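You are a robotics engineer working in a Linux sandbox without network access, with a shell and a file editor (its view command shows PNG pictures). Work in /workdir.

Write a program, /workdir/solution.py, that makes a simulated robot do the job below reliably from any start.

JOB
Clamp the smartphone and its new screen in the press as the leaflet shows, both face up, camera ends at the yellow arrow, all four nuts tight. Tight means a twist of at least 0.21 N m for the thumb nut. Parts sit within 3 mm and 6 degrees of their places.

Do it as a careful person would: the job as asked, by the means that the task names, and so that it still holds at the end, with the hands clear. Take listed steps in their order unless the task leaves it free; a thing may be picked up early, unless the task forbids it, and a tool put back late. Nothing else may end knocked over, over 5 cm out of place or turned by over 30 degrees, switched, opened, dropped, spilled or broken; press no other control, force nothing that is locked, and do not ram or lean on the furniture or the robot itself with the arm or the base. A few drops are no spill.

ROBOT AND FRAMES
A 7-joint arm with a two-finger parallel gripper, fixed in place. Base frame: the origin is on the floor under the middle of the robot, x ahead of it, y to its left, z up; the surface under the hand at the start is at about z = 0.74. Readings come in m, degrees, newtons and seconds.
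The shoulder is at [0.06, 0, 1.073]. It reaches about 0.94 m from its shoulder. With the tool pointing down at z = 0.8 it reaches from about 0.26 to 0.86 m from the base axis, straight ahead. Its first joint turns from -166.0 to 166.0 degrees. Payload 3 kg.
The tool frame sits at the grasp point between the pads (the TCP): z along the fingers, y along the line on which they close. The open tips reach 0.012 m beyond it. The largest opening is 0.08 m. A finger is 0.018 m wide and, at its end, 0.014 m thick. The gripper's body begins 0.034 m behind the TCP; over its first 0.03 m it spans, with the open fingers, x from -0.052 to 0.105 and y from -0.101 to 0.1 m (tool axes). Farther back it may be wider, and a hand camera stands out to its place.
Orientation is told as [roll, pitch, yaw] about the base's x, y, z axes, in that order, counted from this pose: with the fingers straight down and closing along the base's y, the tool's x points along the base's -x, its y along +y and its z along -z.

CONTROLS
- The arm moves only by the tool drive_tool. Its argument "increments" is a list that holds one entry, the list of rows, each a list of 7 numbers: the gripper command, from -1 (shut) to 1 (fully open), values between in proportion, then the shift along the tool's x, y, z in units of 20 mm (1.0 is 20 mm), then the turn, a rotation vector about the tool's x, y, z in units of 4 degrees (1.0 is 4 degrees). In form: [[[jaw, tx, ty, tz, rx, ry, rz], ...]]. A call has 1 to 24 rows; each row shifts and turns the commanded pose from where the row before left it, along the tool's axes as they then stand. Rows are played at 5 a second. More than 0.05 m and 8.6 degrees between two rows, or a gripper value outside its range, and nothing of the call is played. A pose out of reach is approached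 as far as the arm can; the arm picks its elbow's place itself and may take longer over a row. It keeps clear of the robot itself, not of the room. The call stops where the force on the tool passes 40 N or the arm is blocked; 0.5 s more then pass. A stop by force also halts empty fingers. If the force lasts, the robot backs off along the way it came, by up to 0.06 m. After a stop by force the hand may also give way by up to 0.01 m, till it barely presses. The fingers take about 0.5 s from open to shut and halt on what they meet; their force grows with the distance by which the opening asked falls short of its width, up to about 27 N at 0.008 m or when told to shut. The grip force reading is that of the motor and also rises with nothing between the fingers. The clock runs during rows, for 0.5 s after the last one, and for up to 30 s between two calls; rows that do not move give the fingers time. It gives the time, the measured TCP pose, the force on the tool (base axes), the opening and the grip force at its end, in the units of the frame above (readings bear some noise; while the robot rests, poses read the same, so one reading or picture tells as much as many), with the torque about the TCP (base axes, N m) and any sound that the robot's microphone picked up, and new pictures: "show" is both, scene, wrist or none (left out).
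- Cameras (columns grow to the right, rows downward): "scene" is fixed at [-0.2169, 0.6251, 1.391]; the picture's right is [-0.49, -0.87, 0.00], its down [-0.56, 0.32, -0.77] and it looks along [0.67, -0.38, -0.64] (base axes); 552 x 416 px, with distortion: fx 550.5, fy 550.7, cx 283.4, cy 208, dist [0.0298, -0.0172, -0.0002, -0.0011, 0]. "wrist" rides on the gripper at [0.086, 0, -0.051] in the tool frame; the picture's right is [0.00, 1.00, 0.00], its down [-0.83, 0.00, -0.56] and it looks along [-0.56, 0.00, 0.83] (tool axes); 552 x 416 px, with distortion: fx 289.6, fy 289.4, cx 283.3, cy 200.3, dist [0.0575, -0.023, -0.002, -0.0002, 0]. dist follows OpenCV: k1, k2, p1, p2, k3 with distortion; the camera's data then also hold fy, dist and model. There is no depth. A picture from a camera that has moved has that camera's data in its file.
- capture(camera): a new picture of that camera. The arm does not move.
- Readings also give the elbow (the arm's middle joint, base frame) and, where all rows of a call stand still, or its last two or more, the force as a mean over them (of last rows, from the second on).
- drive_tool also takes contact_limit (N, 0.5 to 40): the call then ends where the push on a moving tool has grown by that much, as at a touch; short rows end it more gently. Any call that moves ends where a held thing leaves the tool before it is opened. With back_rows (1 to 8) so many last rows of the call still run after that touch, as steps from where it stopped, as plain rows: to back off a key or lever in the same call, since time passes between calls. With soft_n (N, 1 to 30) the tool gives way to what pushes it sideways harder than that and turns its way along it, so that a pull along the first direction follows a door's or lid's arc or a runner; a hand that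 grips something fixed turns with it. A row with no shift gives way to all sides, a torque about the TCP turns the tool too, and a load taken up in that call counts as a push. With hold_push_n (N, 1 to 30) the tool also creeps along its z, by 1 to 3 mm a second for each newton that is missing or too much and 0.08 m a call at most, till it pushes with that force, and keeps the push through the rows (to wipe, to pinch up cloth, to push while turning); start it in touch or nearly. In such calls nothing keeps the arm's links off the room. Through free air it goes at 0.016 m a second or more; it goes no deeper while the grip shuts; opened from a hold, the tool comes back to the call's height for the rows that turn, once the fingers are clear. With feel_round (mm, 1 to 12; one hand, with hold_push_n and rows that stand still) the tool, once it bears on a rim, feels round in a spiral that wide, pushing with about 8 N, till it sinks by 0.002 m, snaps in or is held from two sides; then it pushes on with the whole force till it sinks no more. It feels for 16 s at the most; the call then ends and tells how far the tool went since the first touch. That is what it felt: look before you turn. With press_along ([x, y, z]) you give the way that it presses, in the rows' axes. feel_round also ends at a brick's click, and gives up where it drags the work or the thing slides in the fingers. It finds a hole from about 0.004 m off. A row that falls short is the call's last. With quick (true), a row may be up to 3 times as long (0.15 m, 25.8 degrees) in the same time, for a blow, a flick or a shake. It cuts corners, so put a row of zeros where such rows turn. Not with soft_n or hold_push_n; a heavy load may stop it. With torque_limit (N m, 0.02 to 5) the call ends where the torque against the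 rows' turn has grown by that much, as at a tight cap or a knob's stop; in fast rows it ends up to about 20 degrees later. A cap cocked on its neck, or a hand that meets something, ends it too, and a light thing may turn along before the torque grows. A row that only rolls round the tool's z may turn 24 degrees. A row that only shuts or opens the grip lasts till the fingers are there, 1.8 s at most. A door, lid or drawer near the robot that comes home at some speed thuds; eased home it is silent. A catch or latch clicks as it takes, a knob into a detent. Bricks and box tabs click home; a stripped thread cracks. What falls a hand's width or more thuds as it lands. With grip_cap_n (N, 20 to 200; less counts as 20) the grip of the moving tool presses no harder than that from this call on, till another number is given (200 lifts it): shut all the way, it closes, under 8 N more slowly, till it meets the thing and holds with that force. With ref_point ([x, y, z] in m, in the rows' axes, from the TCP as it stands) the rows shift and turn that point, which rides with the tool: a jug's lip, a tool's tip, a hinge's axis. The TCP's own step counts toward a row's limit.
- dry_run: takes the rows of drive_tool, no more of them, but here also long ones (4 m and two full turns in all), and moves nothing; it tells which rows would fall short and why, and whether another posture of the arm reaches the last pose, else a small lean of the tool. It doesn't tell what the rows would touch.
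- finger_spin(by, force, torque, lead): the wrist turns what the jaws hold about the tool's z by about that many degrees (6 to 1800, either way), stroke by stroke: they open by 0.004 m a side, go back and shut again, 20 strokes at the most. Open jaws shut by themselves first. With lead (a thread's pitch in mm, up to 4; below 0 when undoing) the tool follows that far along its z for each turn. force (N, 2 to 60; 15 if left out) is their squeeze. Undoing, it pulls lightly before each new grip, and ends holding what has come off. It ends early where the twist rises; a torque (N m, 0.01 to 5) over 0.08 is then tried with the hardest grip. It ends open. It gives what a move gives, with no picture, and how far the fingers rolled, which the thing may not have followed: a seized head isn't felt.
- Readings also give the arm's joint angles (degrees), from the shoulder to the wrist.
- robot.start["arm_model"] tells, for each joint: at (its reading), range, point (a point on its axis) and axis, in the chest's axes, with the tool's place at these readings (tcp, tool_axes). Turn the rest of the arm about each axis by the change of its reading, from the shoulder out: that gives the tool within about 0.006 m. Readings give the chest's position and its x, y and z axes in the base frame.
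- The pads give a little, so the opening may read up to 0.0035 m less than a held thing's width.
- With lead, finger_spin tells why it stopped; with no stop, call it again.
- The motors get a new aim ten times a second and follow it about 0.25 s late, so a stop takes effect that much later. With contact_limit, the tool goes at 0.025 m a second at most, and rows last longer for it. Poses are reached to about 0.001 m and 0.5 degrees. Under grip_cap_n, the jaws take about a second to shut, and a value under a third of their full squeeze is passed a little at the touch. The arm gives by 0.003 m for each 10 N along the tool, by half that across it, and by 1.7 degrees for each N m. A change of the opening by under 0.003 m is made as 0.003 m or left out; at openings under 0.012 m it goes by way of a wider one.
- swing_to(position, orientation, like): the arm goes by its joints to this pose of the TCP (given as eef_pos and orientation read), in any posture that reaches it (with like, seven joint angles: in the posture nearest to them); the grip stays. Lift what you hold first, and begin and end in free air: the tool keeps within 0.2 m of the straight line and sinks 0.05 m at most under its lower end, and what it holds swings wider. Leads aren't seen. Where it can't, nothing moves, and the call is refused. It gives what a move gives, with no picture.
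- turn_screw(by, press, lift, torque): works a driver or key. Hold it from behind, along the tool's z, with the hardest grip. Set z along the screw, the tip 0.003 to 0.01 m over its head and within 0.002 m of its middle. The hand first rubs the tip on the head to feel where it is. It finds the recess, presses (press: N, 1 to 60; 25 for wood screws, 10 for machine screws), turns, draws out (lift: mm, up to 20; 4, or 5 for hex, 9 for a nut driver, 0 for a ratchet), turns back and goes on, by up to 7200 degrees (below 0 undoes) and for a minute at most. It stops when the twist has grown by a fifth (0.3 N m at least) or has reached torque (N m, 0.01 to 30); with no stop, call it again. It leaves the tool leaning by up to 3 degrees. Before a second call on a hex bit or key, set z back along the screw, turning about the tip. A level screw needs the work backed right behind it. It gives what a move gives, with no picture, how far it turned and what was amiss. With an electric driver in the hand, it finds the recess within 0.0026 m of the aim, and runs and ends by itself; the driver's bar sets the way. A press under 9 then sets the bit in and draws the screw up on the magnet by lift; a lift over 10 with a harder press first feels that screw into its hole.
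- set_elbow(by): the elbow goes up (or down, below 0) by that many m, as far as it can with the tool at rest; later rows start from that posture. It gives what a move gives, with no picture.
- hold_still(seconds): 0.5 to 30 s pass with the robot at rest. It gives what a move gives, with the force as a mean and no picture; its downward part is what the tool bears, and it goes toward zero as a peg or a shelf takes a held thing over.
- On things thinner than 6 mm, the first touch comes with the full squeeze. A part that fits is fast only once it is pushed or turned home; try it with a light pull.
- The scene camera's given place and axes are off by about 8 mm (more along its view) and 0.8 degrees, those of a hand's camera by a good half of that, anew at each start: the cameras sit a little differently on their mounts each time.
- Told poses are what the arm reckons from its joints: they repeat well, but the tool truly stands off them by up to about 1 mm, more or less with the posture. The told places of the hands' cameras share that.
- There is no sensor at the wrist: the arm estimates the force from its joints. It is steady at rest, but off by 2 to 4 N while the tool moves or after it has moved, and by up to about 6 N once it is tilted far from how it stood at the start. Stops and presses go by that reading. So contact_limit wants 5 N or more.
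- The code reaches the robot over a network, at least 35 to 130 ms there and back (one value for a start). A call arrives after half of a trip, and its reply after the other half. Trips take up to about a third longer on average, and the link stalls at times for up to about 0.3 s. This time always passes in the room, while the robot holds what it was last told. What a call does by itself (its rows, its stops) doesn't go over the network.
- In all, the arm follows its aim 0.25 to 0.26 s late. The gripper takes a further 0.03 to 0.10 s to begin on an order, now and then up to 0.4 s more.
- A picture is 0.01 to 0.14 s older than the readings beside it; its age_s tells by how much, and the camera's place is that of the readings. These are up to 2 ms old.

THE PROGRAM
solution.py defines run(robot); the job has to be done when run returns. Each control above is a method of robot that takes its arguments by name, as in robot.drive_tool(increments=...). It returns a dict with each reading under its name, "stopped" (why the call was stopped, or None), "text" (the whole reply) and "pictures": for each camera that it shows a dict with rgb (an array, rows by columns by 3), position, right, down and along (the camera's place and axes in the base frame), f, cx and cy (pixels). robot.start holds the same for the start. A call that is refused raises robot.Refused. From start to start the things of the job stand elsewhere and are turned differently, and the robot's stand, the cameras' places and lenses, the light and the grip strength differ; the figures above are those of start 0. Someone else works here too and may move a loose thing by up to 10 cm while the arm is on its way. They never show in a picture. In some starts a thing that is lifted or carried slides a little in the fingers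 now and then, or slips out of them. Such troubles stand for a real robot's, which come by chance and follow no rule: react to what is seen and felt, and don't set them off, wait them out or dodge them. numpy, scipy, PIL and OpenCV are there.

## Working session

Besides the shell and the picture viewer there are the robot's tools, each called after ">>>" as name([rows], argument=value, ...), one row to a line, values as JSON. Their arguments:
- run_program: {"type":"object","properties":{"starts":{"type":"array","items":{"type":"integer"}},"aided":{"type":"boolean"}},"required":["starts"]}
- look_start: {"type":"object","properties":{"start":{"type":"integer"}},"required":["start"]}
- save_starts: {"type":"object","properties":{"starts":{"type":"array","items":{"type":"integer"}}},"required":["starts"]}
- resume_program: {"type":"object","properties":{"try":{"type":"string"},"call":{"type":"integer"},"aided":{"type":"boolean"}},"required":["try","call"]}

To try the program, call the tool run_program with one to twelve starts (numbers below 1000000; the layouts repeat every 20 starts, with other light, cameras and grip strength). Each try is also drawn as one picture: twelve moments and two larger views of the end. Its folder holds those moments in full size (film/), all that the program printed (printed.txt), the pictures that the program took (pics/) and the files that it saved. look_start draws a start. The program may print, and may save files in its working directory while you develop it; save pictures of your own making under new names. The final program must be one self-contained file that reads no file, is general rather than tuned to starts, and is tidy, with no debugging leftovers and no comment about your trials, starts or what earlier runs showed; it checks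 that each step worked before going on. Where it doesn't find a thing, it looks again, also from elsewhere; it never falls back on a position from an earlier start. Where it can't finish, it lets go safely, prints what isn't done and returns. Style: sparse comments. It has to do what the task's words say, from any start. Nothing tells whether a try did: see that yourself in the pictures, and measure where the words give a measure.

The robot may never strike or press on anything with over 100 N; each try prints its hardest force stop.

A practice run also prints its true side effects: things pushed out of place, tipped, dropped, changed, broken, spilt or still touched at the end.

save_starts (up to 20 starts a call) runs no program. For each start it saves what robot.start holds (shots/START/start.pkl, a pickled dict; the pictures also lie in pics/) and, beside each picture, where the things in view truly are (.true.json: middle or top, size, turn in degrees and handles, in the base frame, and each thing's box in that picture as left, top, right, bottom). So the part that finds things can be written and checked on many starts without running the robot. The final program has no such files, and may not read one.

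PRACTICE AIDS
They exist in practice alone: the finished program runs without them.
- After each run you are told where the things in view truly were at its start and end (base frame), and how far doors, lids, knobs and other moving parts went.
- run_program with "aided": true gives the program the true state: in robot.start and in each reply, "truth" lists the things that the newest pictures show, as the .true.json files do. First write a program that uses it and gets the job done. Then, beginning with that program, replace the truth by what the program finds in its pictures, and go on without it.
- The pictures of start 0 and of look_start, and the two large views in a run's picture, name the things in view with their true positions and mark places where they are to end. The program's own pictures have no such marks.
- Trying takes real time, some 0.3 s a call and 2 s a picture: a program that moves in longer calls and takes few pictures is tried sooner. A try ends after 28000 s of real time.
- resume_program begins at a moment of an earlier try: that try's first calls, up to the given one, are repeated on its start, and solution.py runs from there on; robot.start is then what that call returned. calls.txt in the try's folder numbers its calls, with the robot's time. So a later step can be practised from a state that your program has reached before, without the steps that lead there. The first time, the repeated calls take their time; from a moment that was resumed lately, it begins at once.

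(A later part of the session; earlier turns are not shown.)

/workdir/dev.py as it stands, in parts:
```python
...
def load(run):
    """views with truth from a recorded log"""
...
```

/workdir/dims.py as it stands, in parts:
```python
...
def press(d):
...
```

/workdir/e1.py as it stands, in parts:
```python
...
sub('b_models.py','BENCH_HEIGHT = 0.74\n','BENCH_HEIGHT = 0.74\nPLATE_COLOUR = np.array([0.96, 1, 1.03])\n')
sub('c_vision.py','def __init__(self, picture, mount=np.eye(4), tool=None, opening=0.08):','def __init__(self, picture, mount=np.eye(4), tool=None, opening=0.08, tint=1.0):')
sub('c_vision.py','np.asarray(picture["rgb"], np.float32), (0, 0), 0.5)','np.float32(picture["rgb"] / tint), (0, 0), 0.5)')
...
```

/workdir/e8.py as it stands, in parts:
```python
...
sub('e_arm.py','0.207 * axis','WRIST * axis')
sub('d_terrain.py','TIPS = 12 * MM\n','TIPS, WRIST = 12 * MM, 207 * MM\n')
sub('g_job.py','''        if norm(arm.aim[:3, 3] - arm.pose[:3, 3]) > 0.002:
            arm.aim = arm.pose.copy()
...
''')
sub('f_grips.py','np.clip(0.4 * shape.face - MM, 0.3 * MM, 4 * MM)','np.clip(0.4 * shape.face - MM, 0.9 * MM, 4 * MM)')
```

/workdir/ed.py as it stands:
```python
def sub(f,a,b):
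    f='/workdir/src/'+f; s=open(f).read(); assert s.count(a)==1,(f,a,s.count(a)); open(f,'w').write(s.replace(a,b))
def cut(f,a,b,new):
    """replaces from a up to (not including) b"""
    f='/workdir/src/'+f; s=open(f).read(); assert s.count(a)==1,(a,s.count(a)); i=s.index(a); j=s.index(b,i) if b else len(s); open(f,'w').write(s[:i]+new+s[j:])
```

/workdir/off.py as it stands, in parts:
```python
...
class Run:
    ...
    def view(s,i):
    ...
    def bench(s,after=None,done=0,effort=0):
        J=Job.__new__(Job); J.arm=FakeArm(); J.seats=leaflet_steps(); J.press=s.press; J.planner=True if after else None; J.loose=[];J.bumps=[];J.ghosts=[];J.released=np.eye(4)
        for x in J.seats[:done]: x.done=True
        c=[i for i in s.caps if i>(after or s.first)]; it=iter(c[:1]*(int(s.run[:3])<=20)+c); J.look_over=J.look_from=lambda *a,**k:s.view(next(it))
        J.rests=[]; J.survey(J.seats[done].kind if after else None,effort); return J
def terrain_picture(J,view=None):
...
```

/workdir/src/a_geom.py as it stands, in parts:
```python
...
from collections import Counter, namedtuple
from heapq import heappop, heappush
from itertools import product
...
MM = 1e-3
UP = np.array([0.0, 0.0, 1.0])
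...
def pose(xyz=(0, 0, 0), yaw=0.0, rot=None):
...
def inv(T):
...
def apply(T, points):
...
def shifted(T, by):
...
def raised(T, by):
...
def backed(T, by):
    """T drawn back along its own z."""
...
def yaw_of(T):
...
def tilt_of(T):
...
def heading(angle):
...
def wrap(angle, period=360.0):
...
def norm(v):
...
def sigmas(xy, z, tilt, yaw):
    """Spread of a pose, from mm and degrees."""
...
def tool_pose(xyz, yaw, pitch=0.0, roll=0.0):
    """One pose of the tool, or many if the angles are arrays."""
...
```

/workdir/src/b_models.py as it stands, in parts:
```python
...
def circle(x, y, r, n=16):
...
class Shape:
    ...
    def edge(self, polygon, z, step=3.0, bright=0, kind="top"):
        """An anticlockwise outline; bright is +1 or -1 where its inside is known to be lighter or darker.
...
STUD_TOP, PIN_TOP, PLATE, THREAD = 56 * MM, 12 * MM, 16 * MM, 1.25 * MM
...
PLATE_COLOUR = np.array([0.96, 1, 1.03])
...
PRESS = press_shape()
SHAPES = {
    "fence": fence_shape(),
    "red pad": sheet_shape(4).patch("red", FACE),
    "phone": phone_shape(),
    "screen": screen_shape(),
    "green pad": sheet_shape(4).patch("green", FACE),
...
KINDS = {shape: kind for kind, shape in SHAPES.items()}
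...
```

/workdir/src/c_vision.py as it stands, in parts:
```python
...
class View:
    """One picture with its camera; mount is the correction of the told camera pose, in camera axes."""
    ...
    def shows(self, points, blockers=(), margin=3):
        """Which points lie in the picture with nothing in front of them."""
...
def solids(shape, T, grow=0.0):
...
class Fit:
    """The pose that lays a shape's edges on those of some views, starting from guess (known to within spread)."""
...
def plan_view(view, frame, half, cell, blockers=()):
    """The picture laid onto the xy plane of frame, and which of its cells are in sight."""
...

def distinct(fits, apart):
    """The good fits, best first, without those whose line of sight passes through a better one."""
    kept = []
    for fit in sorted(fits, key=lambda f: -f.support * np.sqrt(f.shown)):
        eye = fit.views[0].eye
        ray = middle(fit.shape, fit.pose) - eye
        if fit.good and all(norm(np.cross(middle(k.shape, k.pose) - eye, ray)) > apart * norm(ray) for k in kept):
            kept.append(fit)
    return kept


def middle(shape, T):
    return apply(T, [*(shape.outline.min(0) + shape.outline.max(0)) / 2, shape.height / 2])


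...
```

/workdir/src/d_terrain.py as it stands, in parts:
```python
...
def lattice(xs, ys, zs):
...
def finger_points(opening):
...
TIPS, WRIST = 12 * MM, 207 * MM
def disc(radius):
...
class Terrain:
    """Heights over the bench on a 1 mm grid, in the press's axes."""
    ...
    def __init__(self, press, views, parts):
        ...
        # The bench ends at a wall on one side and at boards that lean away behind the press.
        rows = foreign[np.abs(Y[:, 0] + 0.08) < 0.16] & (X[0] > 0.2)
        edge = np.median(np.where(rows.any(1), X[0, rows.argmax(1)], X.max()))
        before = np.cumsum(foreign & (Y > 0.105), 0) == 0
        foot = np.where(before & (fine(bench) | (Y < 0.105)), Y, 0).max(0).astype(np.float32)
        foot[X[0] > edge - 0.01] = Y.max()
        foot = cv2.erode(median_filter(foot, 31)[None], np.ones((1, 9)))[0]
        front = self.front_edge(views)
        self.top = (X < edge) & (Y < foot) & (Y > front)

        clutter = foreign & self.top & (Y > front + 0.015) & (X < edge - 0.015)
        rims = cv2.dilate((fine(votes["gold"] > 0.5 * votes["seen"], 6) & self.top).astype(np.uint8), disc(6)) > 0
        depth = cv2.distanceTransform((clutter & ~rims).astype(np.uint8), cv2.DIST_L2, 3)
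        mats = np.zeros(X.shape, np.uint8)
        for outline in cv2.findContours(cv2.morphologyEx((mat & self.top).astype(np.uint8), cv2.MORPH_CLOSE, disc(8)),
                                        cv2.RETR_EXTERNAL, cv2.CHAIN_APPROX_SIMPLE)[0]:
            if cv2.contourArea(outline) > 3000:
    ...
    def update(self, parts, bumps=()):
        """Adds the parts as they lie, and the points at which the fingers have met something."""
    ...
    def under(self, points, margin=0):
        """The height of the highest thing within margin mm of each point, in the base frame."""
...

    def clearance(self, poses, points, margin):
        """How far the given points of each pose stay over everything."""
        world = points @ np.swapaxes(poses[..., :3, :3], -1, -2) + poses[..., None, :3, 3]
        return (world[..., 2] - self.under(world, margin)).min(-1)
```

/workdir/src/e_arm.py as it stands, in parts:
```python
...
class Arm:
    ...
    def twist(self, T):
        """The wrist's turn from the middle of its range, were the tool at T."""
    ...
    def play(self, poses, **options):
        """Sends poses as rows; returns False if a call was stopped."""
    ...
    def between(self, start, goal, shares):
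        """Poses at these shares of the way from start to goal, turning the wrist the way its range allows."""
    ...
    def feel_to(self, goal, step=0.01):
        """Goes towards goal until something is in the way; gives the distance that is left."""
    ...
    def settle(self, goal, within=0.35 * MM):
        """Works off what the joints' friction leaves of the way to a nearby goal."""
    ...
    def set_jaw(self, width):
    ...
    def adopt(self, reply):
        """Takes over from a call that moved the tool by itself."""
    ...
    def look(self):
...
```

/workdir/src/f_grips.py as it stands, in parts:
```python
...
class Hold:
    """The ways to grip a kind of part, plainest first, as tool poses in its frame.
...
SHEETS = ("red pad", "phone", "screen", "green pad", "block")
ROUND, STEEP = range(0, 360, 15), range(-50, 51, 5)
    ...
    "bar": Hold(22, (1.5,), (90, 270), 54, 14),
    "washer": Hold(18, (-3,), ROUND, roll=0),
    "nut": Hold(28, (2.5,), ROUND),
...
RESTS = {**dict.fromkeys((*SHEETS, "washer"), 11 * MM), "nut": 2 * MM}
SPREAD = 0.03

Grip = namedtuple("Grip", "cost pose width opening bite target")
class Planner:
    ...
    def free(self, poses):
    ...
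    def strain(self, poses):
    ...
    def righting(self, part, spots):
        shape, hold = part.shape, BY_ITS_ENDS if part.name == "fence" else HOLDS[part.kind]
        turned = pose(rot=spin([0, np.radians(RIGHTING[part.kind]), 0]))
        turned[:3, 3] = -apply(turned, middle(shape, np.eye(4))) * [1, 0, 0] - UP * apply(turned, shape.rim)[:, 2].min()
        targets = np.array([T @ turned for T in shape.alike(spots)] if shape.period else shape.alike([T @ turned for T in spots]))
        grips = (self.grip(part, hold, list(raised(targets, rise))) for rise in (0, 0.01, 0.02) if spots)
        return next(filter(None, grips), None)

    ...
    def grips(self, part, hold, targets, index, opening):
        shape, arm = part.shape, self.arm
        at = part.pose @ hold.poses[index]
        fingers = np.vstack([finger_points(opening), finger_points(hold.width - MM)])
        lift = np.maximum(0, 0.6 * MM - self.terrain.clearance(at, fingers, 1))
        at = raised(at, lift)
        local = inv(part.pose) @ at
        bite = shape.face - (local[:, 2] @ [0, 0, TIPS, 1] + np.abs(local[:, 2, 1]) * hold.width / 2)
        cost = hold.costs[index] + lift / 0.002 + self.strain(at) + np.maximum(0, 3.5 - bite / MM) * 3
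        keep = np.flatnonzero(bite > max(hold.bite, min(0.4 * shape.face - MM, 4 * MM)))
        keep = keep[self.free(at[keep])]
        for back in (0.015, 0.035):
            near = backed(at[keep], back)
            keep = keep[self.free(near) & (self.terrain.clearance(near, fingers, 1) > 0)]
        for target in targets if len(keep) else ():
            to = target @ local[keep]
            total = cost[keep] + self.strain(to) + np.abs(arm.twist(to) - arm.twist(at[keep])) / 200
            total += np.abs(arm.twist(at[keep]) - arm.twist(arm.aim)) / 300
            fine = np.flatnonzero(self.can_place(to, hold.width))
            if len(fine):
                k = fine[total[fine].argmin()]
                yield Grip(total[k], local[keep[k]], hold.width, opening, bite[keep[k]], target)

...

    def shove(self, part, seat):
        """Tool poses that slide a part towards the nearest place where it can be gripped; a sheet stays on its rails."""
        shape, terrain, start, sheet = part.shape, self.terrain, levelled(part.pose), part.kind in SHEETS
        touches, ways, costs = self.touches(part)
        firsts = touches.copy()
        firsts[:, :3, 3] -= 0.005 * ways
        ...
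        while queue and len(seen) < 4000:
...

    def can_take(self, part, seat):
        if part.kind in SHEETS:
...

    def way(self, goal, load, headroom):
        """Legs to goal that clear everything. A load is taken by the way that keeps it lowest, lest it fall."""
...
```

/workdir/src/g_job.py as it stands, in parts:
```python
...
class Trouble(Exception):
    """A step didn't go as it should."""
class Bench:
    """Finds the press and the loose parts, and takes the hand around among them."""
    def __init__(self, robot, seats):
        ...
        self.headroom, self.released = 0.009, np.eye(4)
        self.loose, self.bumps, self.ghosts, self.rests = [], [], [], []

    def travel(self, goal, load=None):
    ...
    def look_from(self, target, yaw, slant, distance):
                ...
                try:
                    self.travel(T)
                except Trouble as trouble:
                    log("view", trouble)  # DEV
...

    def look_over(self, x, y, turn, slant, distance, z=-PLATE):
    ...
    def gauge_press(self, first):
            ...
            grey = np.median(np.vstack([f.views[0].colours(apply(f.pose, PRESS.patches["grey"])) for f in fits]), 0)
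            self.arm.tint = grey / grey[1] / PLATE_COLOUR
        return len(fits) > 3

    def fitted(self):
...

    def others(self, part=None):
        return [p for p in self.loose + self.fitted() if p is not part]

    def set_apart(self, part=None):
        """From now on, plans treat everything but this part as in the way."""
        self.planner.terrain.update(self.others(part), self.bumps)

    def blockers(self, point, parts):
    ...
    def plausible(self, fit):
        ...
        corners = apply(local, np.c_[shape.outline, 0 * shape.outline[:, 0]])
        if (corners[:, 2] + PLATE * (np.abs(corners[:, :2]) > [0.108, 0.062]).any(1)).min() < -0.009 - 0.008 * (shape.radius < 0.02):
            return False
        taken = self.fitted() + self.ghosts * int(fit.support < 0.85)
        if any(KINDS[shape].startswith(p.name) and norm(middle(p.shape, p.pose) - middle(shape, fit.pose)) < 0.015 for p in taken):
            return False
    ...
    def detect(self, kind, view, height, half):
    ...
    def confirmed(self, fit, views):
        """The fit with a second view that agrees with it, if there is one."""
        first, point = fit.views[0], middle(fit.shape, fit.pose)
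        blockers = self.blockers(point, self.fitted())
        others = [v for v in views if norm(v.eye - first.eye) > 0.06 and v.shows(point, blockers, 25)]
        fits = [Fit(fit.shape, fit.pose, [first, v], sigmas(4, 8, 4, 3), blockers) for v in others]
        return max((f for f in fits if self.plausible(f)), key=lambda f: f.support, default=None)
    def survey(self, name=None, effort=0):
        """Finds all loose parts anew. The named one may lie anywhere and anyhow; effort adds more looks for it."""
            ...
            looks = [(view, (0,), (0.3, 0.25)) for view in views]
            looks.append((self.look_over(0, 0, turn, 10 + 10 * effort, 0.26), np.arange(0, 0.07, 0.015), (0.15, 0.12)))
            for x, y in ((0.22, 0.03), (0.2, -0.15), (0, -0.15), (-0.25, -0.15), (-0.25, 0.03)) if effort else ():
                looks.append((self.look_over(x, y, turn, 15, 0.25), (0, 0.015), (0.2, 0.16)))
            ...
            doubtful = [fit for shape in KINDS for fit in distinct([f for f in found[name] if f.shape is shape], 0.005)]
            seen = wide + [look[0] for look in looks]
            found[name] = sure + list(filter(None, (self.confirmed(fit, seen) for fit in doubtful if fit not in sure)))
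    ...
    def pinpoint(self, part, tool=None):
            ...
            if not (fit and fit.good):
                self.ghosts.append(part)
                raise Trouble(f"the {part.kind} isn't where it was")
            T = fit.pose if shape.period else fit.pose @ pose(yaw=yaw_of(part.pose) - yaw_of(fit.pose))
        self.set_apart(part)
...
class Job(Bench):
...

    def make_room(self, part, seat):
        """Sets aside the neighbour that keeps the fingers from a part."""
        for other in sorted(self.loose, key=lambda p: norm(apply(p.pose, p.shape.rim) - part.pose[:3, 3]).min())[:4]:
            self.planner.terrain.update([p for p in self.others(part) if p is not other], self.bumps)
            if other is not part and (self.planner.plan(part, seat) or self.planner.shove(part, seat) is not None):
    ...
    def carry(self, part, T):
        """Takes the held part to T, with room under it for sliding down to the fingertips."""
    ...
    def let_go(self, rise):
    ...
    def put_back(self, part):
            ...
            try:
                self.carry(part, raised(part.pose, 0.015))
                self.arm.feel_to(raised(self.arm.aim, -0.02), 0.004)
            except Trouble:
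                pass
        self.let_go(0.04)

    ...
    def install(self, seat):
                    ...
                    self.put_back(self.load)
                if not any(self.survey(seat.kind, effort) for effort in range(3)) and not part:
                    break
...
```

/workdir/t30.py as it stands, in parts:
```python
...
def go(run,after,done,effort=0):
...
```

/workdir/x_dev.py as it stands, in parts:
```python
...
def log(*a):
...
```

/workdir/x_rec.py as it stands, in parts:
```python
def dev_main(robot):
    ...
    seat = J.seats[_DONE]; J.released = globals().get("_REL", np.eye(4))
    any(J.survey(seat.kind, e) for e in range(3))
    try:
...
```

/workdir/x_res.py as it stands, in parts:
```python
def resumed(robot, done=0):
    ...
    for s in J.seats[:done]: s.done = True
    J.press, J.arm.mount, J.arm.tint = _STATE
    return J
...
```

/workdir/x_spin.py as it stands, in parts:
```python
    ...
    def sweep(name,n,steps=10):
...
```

```bash
cd /workdir && cat > t31.py <<'E'
from off import *
import dev
R=Run('034_start97'); J=R.bench(1042,14,0)
cs=[c for c in R.caps if 1042<c<1120]
for c in cs:
    v=R.view(c); T=R.press@pose([.038,.05,.043])
    if v.shows(T[None,:3,3]+[0,0,.014])[0]:
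        f=Fit(SHAPES['nut'],T,[v],sigmas(4,4,3,4),solids(PRESS,R.press),4); print(c,f,J.plausible(f),[len(J.detect('nut',v,h,(.15,.12))) for h in (.029,.044)])
R=Run('034_start104'); _c=Bench.confirmed
def c2(s,fit,views):
    r=_c(s,fit,views); print(KINDS[fit.shape],(apply(inv(s.press),fit.pose[:3,3])*1e3).round(),round(fit.support,2),r); return r
Bench.confirmed=c2; R.bench(1148,14,0)
E
python3 t31.py
```

```text
1046 <[614.6 398.4 798.5] yaw -45.1 tilt 1.3 sup 0.79 shown 1.00 paint 1.00> True [1, 1]
1048 <[614.3 398.3 799. ] yaw -45.1 tilt 1.0 sup 0.79 shown 1.00 paint 1.00> True [0, 0]
1060 <[614.3 398.9 799.1] yaw -45.1 tilt 1.2 sup 0.77 shown 1.00 paint 1.00> True [1, 1]
1062 <[614.5 398.2 798.4] yaw -45.1 tilt 0.8 sup 0.76 shown 1.00 paint 1.00> True [0, 0]
1070 <[615.3 399.3 798. ] yaw -45.1 tilt 0.9 sup 0.94 shown 0.67 paint 1.00> True [0, 1]
1072 <[614.6 398.8 798.8] yaw -45.1 tilt 1.2 sup 0.82 shown 1.00 paint 1.00> True [1, 1]
1074 <[614.1 398.8 799.3] yaw -45.1 tilt 0.6 sup 0.74 shown 1.00 paint 1.00> True [0, 0]
1078 <[615.1 399.4 797.8] yaw -45.1 tilt 0.2 sup 0.86 shown 1.00 paint 1.00> True [0, 0]
1082 <[614.9 399.6 798.3] yaw -45.1 tilt 0.7 sup 0.85 shown 0.75 paint 1.00> True [0, 1]
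1084 <[614.2 400.  798.9] yaw -45.1 tilt 0.8 sup 0.86 shown 1.00 paint 0.69> True [0, 0]
1095 <[614.6 398.8 798.5] yaw -45.1 tilt 1.6 sup 0.80 shown 1.00 paint 1.00> True [1, 1]
1097 <[614.5 398.4 799.1] yaw -45.1 tilt 1.1 sup 0.74 shown 1.00 paint 1.00> True [0, 0]
1101 <[614.7 399.  798.8] yaw -45.1 tilt 0.3 sup 0.87 shown 0.94 paint 1.00> True [0, 0]
1103 <[614.7 399.7 798.7] yaw -45.1 tilt 0.3 sup 0.87 shown 1.00 paint 1.00> True [1, 2]
1105 <[617.2 399.8 796.9] yaw -45.1 tilt 0.1 sup 0.77 shown 1.00 paint 1.00> True [1, 1]
1117 <[614.6 399.2 798.8] yaw -45.1 tilt 1.0 sup 0.92 shown 1.00 paint 1.00> True [1, 1]
nut [38. 51. 43.] 0.8 None
nut [-94. -35. -11.] 0.67 None
nut on its rim [-136.  -72.  -15.] 0.89 <[370.9 612.8 740.4] yaw 127.5 tilt 1.4 sup 0.80 shown 0.99 paint 1.00>
nut on its rim [239. -94. -17.] 0.81 <[618.  333.1 741.6] yaw -179.1 tilt 2.5 sup 0.82 shown 1.00 paint 1.00>
nut on its rim [-93.   2. -14.] 0.8 <[451.8 632.6 745.3] yaw -46.2 tilt 0.3 sup 0.74 shown 1.00 paint 0.70>
```

```bash
cd /workdir && python3 - <<'E'
from ed import *
sub('g_job.py','''        if (corners[:, 2] + PLATE * (np.abs(corners[:, :2]) > [0.108, 0.062]).any(1)).min() < -0.009 - 0.008 * (shape.radius < 0.02):
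            return False
''','''        sunk = -(corners[:, 2] + PLATE * (np.abs(corners[:, :2]) > [0.108, 0.062]).any(1)).min()
        if sunk > (0.009 if shape.radius > 0.02 else 0.017 if len(fit.views) == 1 else 0.006):
            return False
''')
sub('g_job.py','''        first, point = fit.views[0], middle(fit.shape, fit.pose)
        blockers = self.blockers(point, self.fitted())
        others = [v for v in views if norm(v.eye - first.eye) > 0.06 and v.shows(point, blockers, 25)]
''','''        first, points = fit.views[0], apply(fit.pose, fit.shape.rim + UP * fit.shape.face)
        blockers = self.blockers(fit.pose[:3, 3], self.fitted())
        others = [v for v in views if norm(v.eye - first.eye) > 0.06 and v.shows(points, blockers).mean() > 0.6]
''')
sub('g_job.py','''            looks.append((self.look_over(0, 0, turn, 10 + 10 * effort, 0.26), np.arange(0, 0.07, 0.015), (0.15, 0.12)))
''','''            looks += [(view, np.arange(0, 0.07, 0.015), (0.15, 0.12))
                      for view in (wide[0], self.look_over(0, 0, turn, 10 + 10 * effort, 0.26))]
''')
sub('g_job.py','seen = wide + [look[0] for look in looks]','seen = [wide[1]] + [look[0] for look in looks]')
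sub('f_grips.py','for rise in (0, 0.01, 0.02) if spots)','for rise in np.arange(3) * shape.radius / 4 if spots)')
sub('f_grips.py','''            total += np.abs(arm.twist(at[keep]) - arm.twist(arm.aim)) / 300
''','''            total += np.abs(arm.twist(at[keep]) - arm.twist(arm.aim)) / 300 + np.maximum(0, 0.8 + to[:, 2, 2]) * 25
''')
E
python3 t30.py; cat > t32.py <<'E'
from off import *
def glint(J,views,show=None):
    terrain=J.planner.terrain
    blockers = solids(PRESS, J.press) + [b for p in J.others() for b in solids(p.shape, p.pose, 4 * MM)]
    room = (terrain.top & (terrain.heights < 0.016))[::2, ::2]
    out=[]
    for height in (0.014, 0.018, 0.022):
        frame = shifted(terrain.frame, UP * height); maps=[]
        for view in views:
            image, seen = plan_view(view, frame, terrain.HALF * MM, 2 * MM, blockers)
            least = image.min(-1); ground = cv2.morphologyEx(least, cv2.MORPH_OPEN, disc(4))
            maps.append(np.where(seen, cv2.dilate((least - ground) / (ground + 40), disc(1)), np.nan))
        maps=np.sort(maps,0); n=(~np.isnan(maps)).sum(0)
        score=np.nan_to_num(np.take_along_axis(maps,(n//3)[None],0)[0])*(n>=3)*room
        out.append(score)
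    return np.array(out)
if __name__=='__main__':
  ims=[]
  for run,after,done,b,true in (('034_start83',250,9,311,(-192,-106)),('034_start83',488,11,545,(8,72)),('034_start97',309,10,370,(4,166)),('034_start104',430,11,490,None),('034_start90',322,9,345,None)):
    R=Run(run); J=R.bench(after,done,0); vs=[R.view(c) for c in R.caps if after<c<b]
    t=time.time(); S=glint(J,vs); s=S.max(0); print(run,len(vs),true,round(time.time()-t,1),end=' ')
    ims.append(np.clip(s[::-1][90:340,50:560]*255,0,255).astype(np.uint8))
    for k in range(4):
        _,m,_,at=cv2.minMaxLoc(s); print(np.array(at)*2-Terrain.HALF,round(m,2),S[:,at[1],at[0]].argmax(),end='; '); cv2.circle(s,at,10,0,-1)
    print()
  cv2.imwrite('v/a.png',np.vstack([np.hstack(ims[:2]),np.hstack(ims[2:4])]))
E
python3 t32.py
```

```text
034_start90 715 [('nut', [151, -42, -16], -45, 0), ('nut', [168, -232, -15], -45, 0), ('nut on its head', [123, 120, -16], -45, 0)] 14
    nut on its head (np.float64(0.2), np.float64(8.3), 0, 0, 0, array([  35., -190.,  -16.])) 30.3
034_start104 1027 [('nut', [139, -146, -17], -45, 0), ('nut', [323, -177, -12], -45, 0), ('nut', [223, -251, -14], -45, 0), ('nut on its rim', [234, -94, -11], -179, 0)] 10
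    nut on its rim (np.float64(9.4), np.float64(19.2), 30, 45, 75, array([  10., -200.,   -7.])) 0.7
034_start104 1148 [('nut on its rim', [236, -94, -14], -179, 0), ('nut on its rim', [-136, -72, -15], 127, 0), ('nut', [38, 50, 44], -45, 0)] 17
    nut on its rim (np.float64(9.4), np.float64(19.2), 30, 45, 75, array([  10., -198.,   -7.])) 0.7
    nut on its rim (np.float64(10.4), np.float64(19.2), 20, 55, 75, array([  14., -208.,   -7.])) 0.7
034_start97 1042 [('nut', [329, -146, -15], -45, 0), ('nut', [328, -201, -17], -45, 0), ('nut', [39, 50, 43], -45, 0)] 14
034_start97 401 [('washer', [-76, 35, 25], -45, 0), ('washer', [-37, -48, 17], -45, 0)] 6
034_start83 441 [('washer', [4, 56, 0], -45, 0), ('washer', [-37, -51, 17], -45, 0)] 6
034_start104 245 [('washer', [-166, -221, -5], -45, 0), ('washer', [-209, -222, -4], -45, 0), ('washer', [-250, -224, -4], -45, 0)] 6
034_start83 29 (-192, -106) 13.8 [-320 -192] 1.79 0; [-196 -112] 1.32 1; [-224 -190] 1.28 1; [-300 -190] 1.26 1; 
034_start83 28 (8, 72) 13.7 [-194 -112] 1.36 2; [-660  -56] 1.21 2; [ 2 66] 0.91 0; [-604  138] 0.72 1; 
034_start97 29 (4, 166) 15.0 [-654  -72] 1.41 0; [-306 -184] 1.25 1; [-188 -182] 1.19 1; [  0 162] 0.95 0; 
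034_start104 28 None 13.8 [-162 -216] 1.25 2; [-50 -78] 1.09 1; [ 10 -58] 0.91 0; [-10 -60] 0.8 0; 
034_start90 8 None 4.2 [-166 -180] 1.34 2; [-204 -180] 1.3 1; [-246 -174] 1.21 2; [ 10 -60] 0.78 1; 
```

```bash
cd /workdir && python3 - <<'E'
from ed import *
cut('c_vision.py','def distinct(','def middle(','''def off_sight(fit, point):
    """How far a point lies from the line of sight through a fit."""
    eye = fit.views[0].eye
    ray = middle(fit.shape, fit.pose) - eye
    return norm(np.cross(point - eye, ray)) / norm(ray)


def distinct(fits, apart):
    kept = []
    for fit in sorted(fits, key=lambda f: -f.support * np.sqrt(f.shown)):
        if fit.good and all(off_sight(fit, middle(k.shape, k.pose)) > apart for k in kept):
            kept.append(fit)
    return kept


''')
sub('g_job.py','norm(middle(p.shape, p.pose) - middle(shape, fit.pose)) < 0.015 for p in taken','off_sight(fit, middle(p.shape, p.pose)) < 0.013 for p in taken')
sub('d_terrain.py','''    def clearance(self''','''    def glint(self, views, blockers):
        """The point just over the bench at which most views show a bright speck, if there is one."""
        room = (self.top & (self.heights < 0.012))[::2, ::2]
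        room[:, :70] = False
        best = 0.6, None
        for height in (0.015, 0.02):
            frame, specks = raised(self.frame, height), []
            for view in views:
                image, seen = plan_view(view, frame, self.HALF * MM, 2 * MM, blockers)
                white = image.min(-1)
                ground = cv2.morphologyEx(white, cv2.MORPH_OPEN, disc(4))
                specks.append(np.where(seen, cv2.dilate((white - ground) / (ground + 40), disc(1)), np.inf))
            count = np.isfinite(specks).sum(0)
            score = np.where(room & (count > 2), np.take_along_axis(np.sort(specks, 0), count[None] // 3, 0)[0], 0)
            _, peak, _, at = cv2.minMaxLoc(score)
            if peak > best[0]:
                best = peak, apply(self.frame, [*(np.multiply(at, 2) - self.HALF) * MM, 0.013])
        return best[1]

    def clearance(self''')
sub('f_grips.py','''    def can_take(self''','''    def sweep(self, point, wanted):
        """Tool poses that brush the shut fingers through a point, heading about as wanted if there is room."""
        options = np.meshgrid(range(0, 360, 15), range(0, 360, 90), range(-30, 31, 10), (0, -0.008, 0.008))
        angle, yaw, pitch, aside = np.reshape(options, (4, -1))
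        tips = point + heading(angle + 90) * aside[:, None] + np.outer(0.009 * np.abs(np.sin(np.radians(pitch))), UP)
        paths = np.array([backed(tool_pose(tips - back * heading(angle), angle + yaw, pitch), TIPS) for back in (0.028, 0.014, 0)])
        fine = (self.free(paths) & (self.terrain.clearance(paths, finger_points(0), 1) > 0)).all(0)
        landing = self.terrain.under(point + 0.014 * heading(angle), 6) - self.terrain.level
        cost = np.abs(wrap(angle - wanted, 180)) / 30 + np.abs(pitch) / 10 + (np.abs(aside) + landing) / 0.004 + self.strain(paths[0])
        return paths[:, np.where(fine, cost, np.inf).argmin()] if fine.any() else None

    def can_take(self''')
cut('g_job.py','    def shove(self','    def make_room','''    def slide(self, poses, opening, pressing=False):
        """Comes down on the first of these tool poses and follows the others; gives the move that the tool made."""
        arm, moved = self.arm, np.eye(4)
        log("slide", apply(inv(self.press), poses[[0, -1], :3, 3]).ravel() * 1e3, tilt_of(poses[0]))  # DEV
        arm.set_jaw(opening)
        self.set_apart()
        self.travel(raised(poses[0], 0.025))
        arm.settle(arm.aim, 0.5 * MM)
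        arm.feel_to(raised(arm.aim, -0.025 - 2 * MM * pressing), 0.005)
        if arm.pose[2, 3] < poses[0, 2, 3] + 0.003:
            path = np.vstack([poses[[0, 0]], *(arm.between(a, b, [0.25, 0.5, 0.75, 1]) for a, b in zip(poses, poses[1:]))])
            path[:, :3, 3] += arm.aim[:3, 3] - poses[0, :3, 3]
            options = dict(hold_push_n=6, press_along=(-poses[0, 2, :3]).tolist()) if pressing else dict(contact_limit=10)
            arm.play(path, **options)
            arm.adopt(arm.reply)
            moved = raised(arm.pose, poses[0, 2, 3] - arm.pose[2, 3]) @ inv(poses[0])
        arm.go(raised(arm.aim, 0.04))
        return moved

    def shove(self, part, seat):
        """Slides a part that can't be gripped where it lies: a sheet by its edge, others under the fingertips."""
        poses = self.planner.shove(part, seat)
        if poses is None:
            return self.make_room(part, seat)
        part.pose = self.slide(poses, SPREAD * bool(part.shape.period), part.kind not in SHEETS) @ part.pose

    def topple(self, wanted):
        """Lays down a washer that stands on its edge. Its faces mirror the bench, so only its rim's glint shows."""
        blockers = solids(PRESS, self.press) + [b for p in self.others() for b in solids(p.shape, p.pose, 4 * MM)]
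        point = self.planner.terrain.glint(self.views, blockers)
        poses = None if point is None else self.planner.sweep(point, wanted)
        log("glint", point is not None and apply(inv(self.press), point) * 1e3, poses is not None)  # DEV
        if poses is not None:
            with suppress(Trouble):
                self.slide(poses, 0)
        return poses is not None

    def recover(self, name):
        """Finds the loose parts anew; gives False if one of this name stays missing."""
        for wanted in (0, 90, 45, None):
            if any(self.survey(name, effort) for effort in range(3)):
                return True
            if name != "washer" or wanted is None or not self.topple(yaw_of(self.press) + wanted):
                return False

''')
sub('g_job.py','if not any(self.survey(seat.kind, effort) for effort in range(3)) and not part:','if not self.recover(seat.kind) and not part:')
sub('g_job.py','''            seen = [wide[1]] + [look[0] for look in looks]
            found[name] = sure + list(filter(None, (self.confirmed(fit, seen) for''','''            seen = [wide[1]] + [look[0] for look in looks]
            self.views = self.views * bool(effort) + seen
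            found[name] = sure + list(filter(None, (self.confirmed(fit, seen) for''')
sub('g_job.py','self.loose, self.bumps, self.ghosts, self.rests = [], [], [], []','self.loose, self.bumps, self.ghosts, self.rests, self.views = [], [], [], [], []')
sub('a_geom.py','from heapq','from contextlib import suppress\nfrom heapq')
cut('g_job.py','''                try:
                    self.travel(T)''','                break\n','''                with suppress(Trouble):
                    self.travel(T)
''')
cut('g_job.py','''            try:
                self.carry(part, raised(part.pose, 0.015))''','        self.let_go(0.04)','''            with suppress(Trouble):
                self.carry(part, raised(part.pose, 0.015))
                self.arm.feel_to(raised(self.arm.aim, -0.02), 0.004)
''')
E
sed -i 's/J.rests=\[\];/J.rests=[]; J.views=[];/' off.py; sed -i 's/any(J.survey(seat.kind, e) for e in range(3))/J.recover(seat.kind)/' x_rec.py; ./rec.sh 034_start83 9 4; python3 t30.py | tail -3
```

```text
034_start97 401 [('washer', [-76, 35, 25], -45, 0)] 5
034_start83 441 [('washer', [4, 56, 0], -45, 0)] 5
034_start104 245 [('washer', [-166, -221, -5], -45, 0), ('washer', [-209, -222, -4], -45, 0), ('washer', [-250, -224, -4], -45, 0)] 5
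```

>>> resume_program(try="034_start83", call=252, aided=true)

```text
start 83: the program ran to its end; ended at 1560 s after 577 calls; force stops 0; side effects: none; picture: runs/035_start83/film.png
truly, at the start (base frame, m): end fence middle [0.176, 0.376, 0.75], turned -22.0 degrees; end fence middle [0.339, 0.227, 0.75], turned -38.0 degrees; red silicone pad middle [0.252, 0.64, 0.753], turned -46.0 degrees; open smartphone middle [0.187, 0.579, 0.754], turned -46.0 degrees; new screen middle [0.122, 0.518, 0.752], turned -46.0 degrees; green foam pad middle [0.589, 0.306, 0.753], turned -45.0 degrees; pressure block middle [0.526, 0.243, 0.755], turned -45.0 degrees; clamp bar middle [0.262, 0.399, 0.745], turned -144.0 degrees; clamp bar middle [0.246, 0.285, 0.745], turned 99.0 degrees; washer middle [0.02, 0.507, 0.752], turned -46.0 degrees; washer middle [0.049, 0.477, 0.752], turned -46.0 degrees; washer middle [0.078, 0.446, 0.752], turned -46.0 degrees; washer middle [0.106, 0.416, 0.752], turned -46.0 degrees; thumb nut middle [0.469, 0.202, 0.751], turned 82.0 degrees; thumb nut middle [0.531, 0.148, 0.751], turned -148.0 degrees; thumb nut middle [0.407, 0.187, 0.751], turned 70.0 degrees
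truly, at the end (base frame, m): 
gave up the washer lies where the hand can't get at it
troubles: [['306', 'no washer was found'], ['394', 'the fingers met something beside the washer'], ['416', 'the fingers met something beside the washer'], ['432', "the washer lies where the hand can't get at it"], ['448', "the washer lies where the hand can't get at it"], ['465', "the washer lies where the hand can't get at it"], ['482', "the washer lies where the hand can't get at it"], ['498', "the washer lies where the hand can't get at it"]]
calls 578 real 969 robot 1559.5
```

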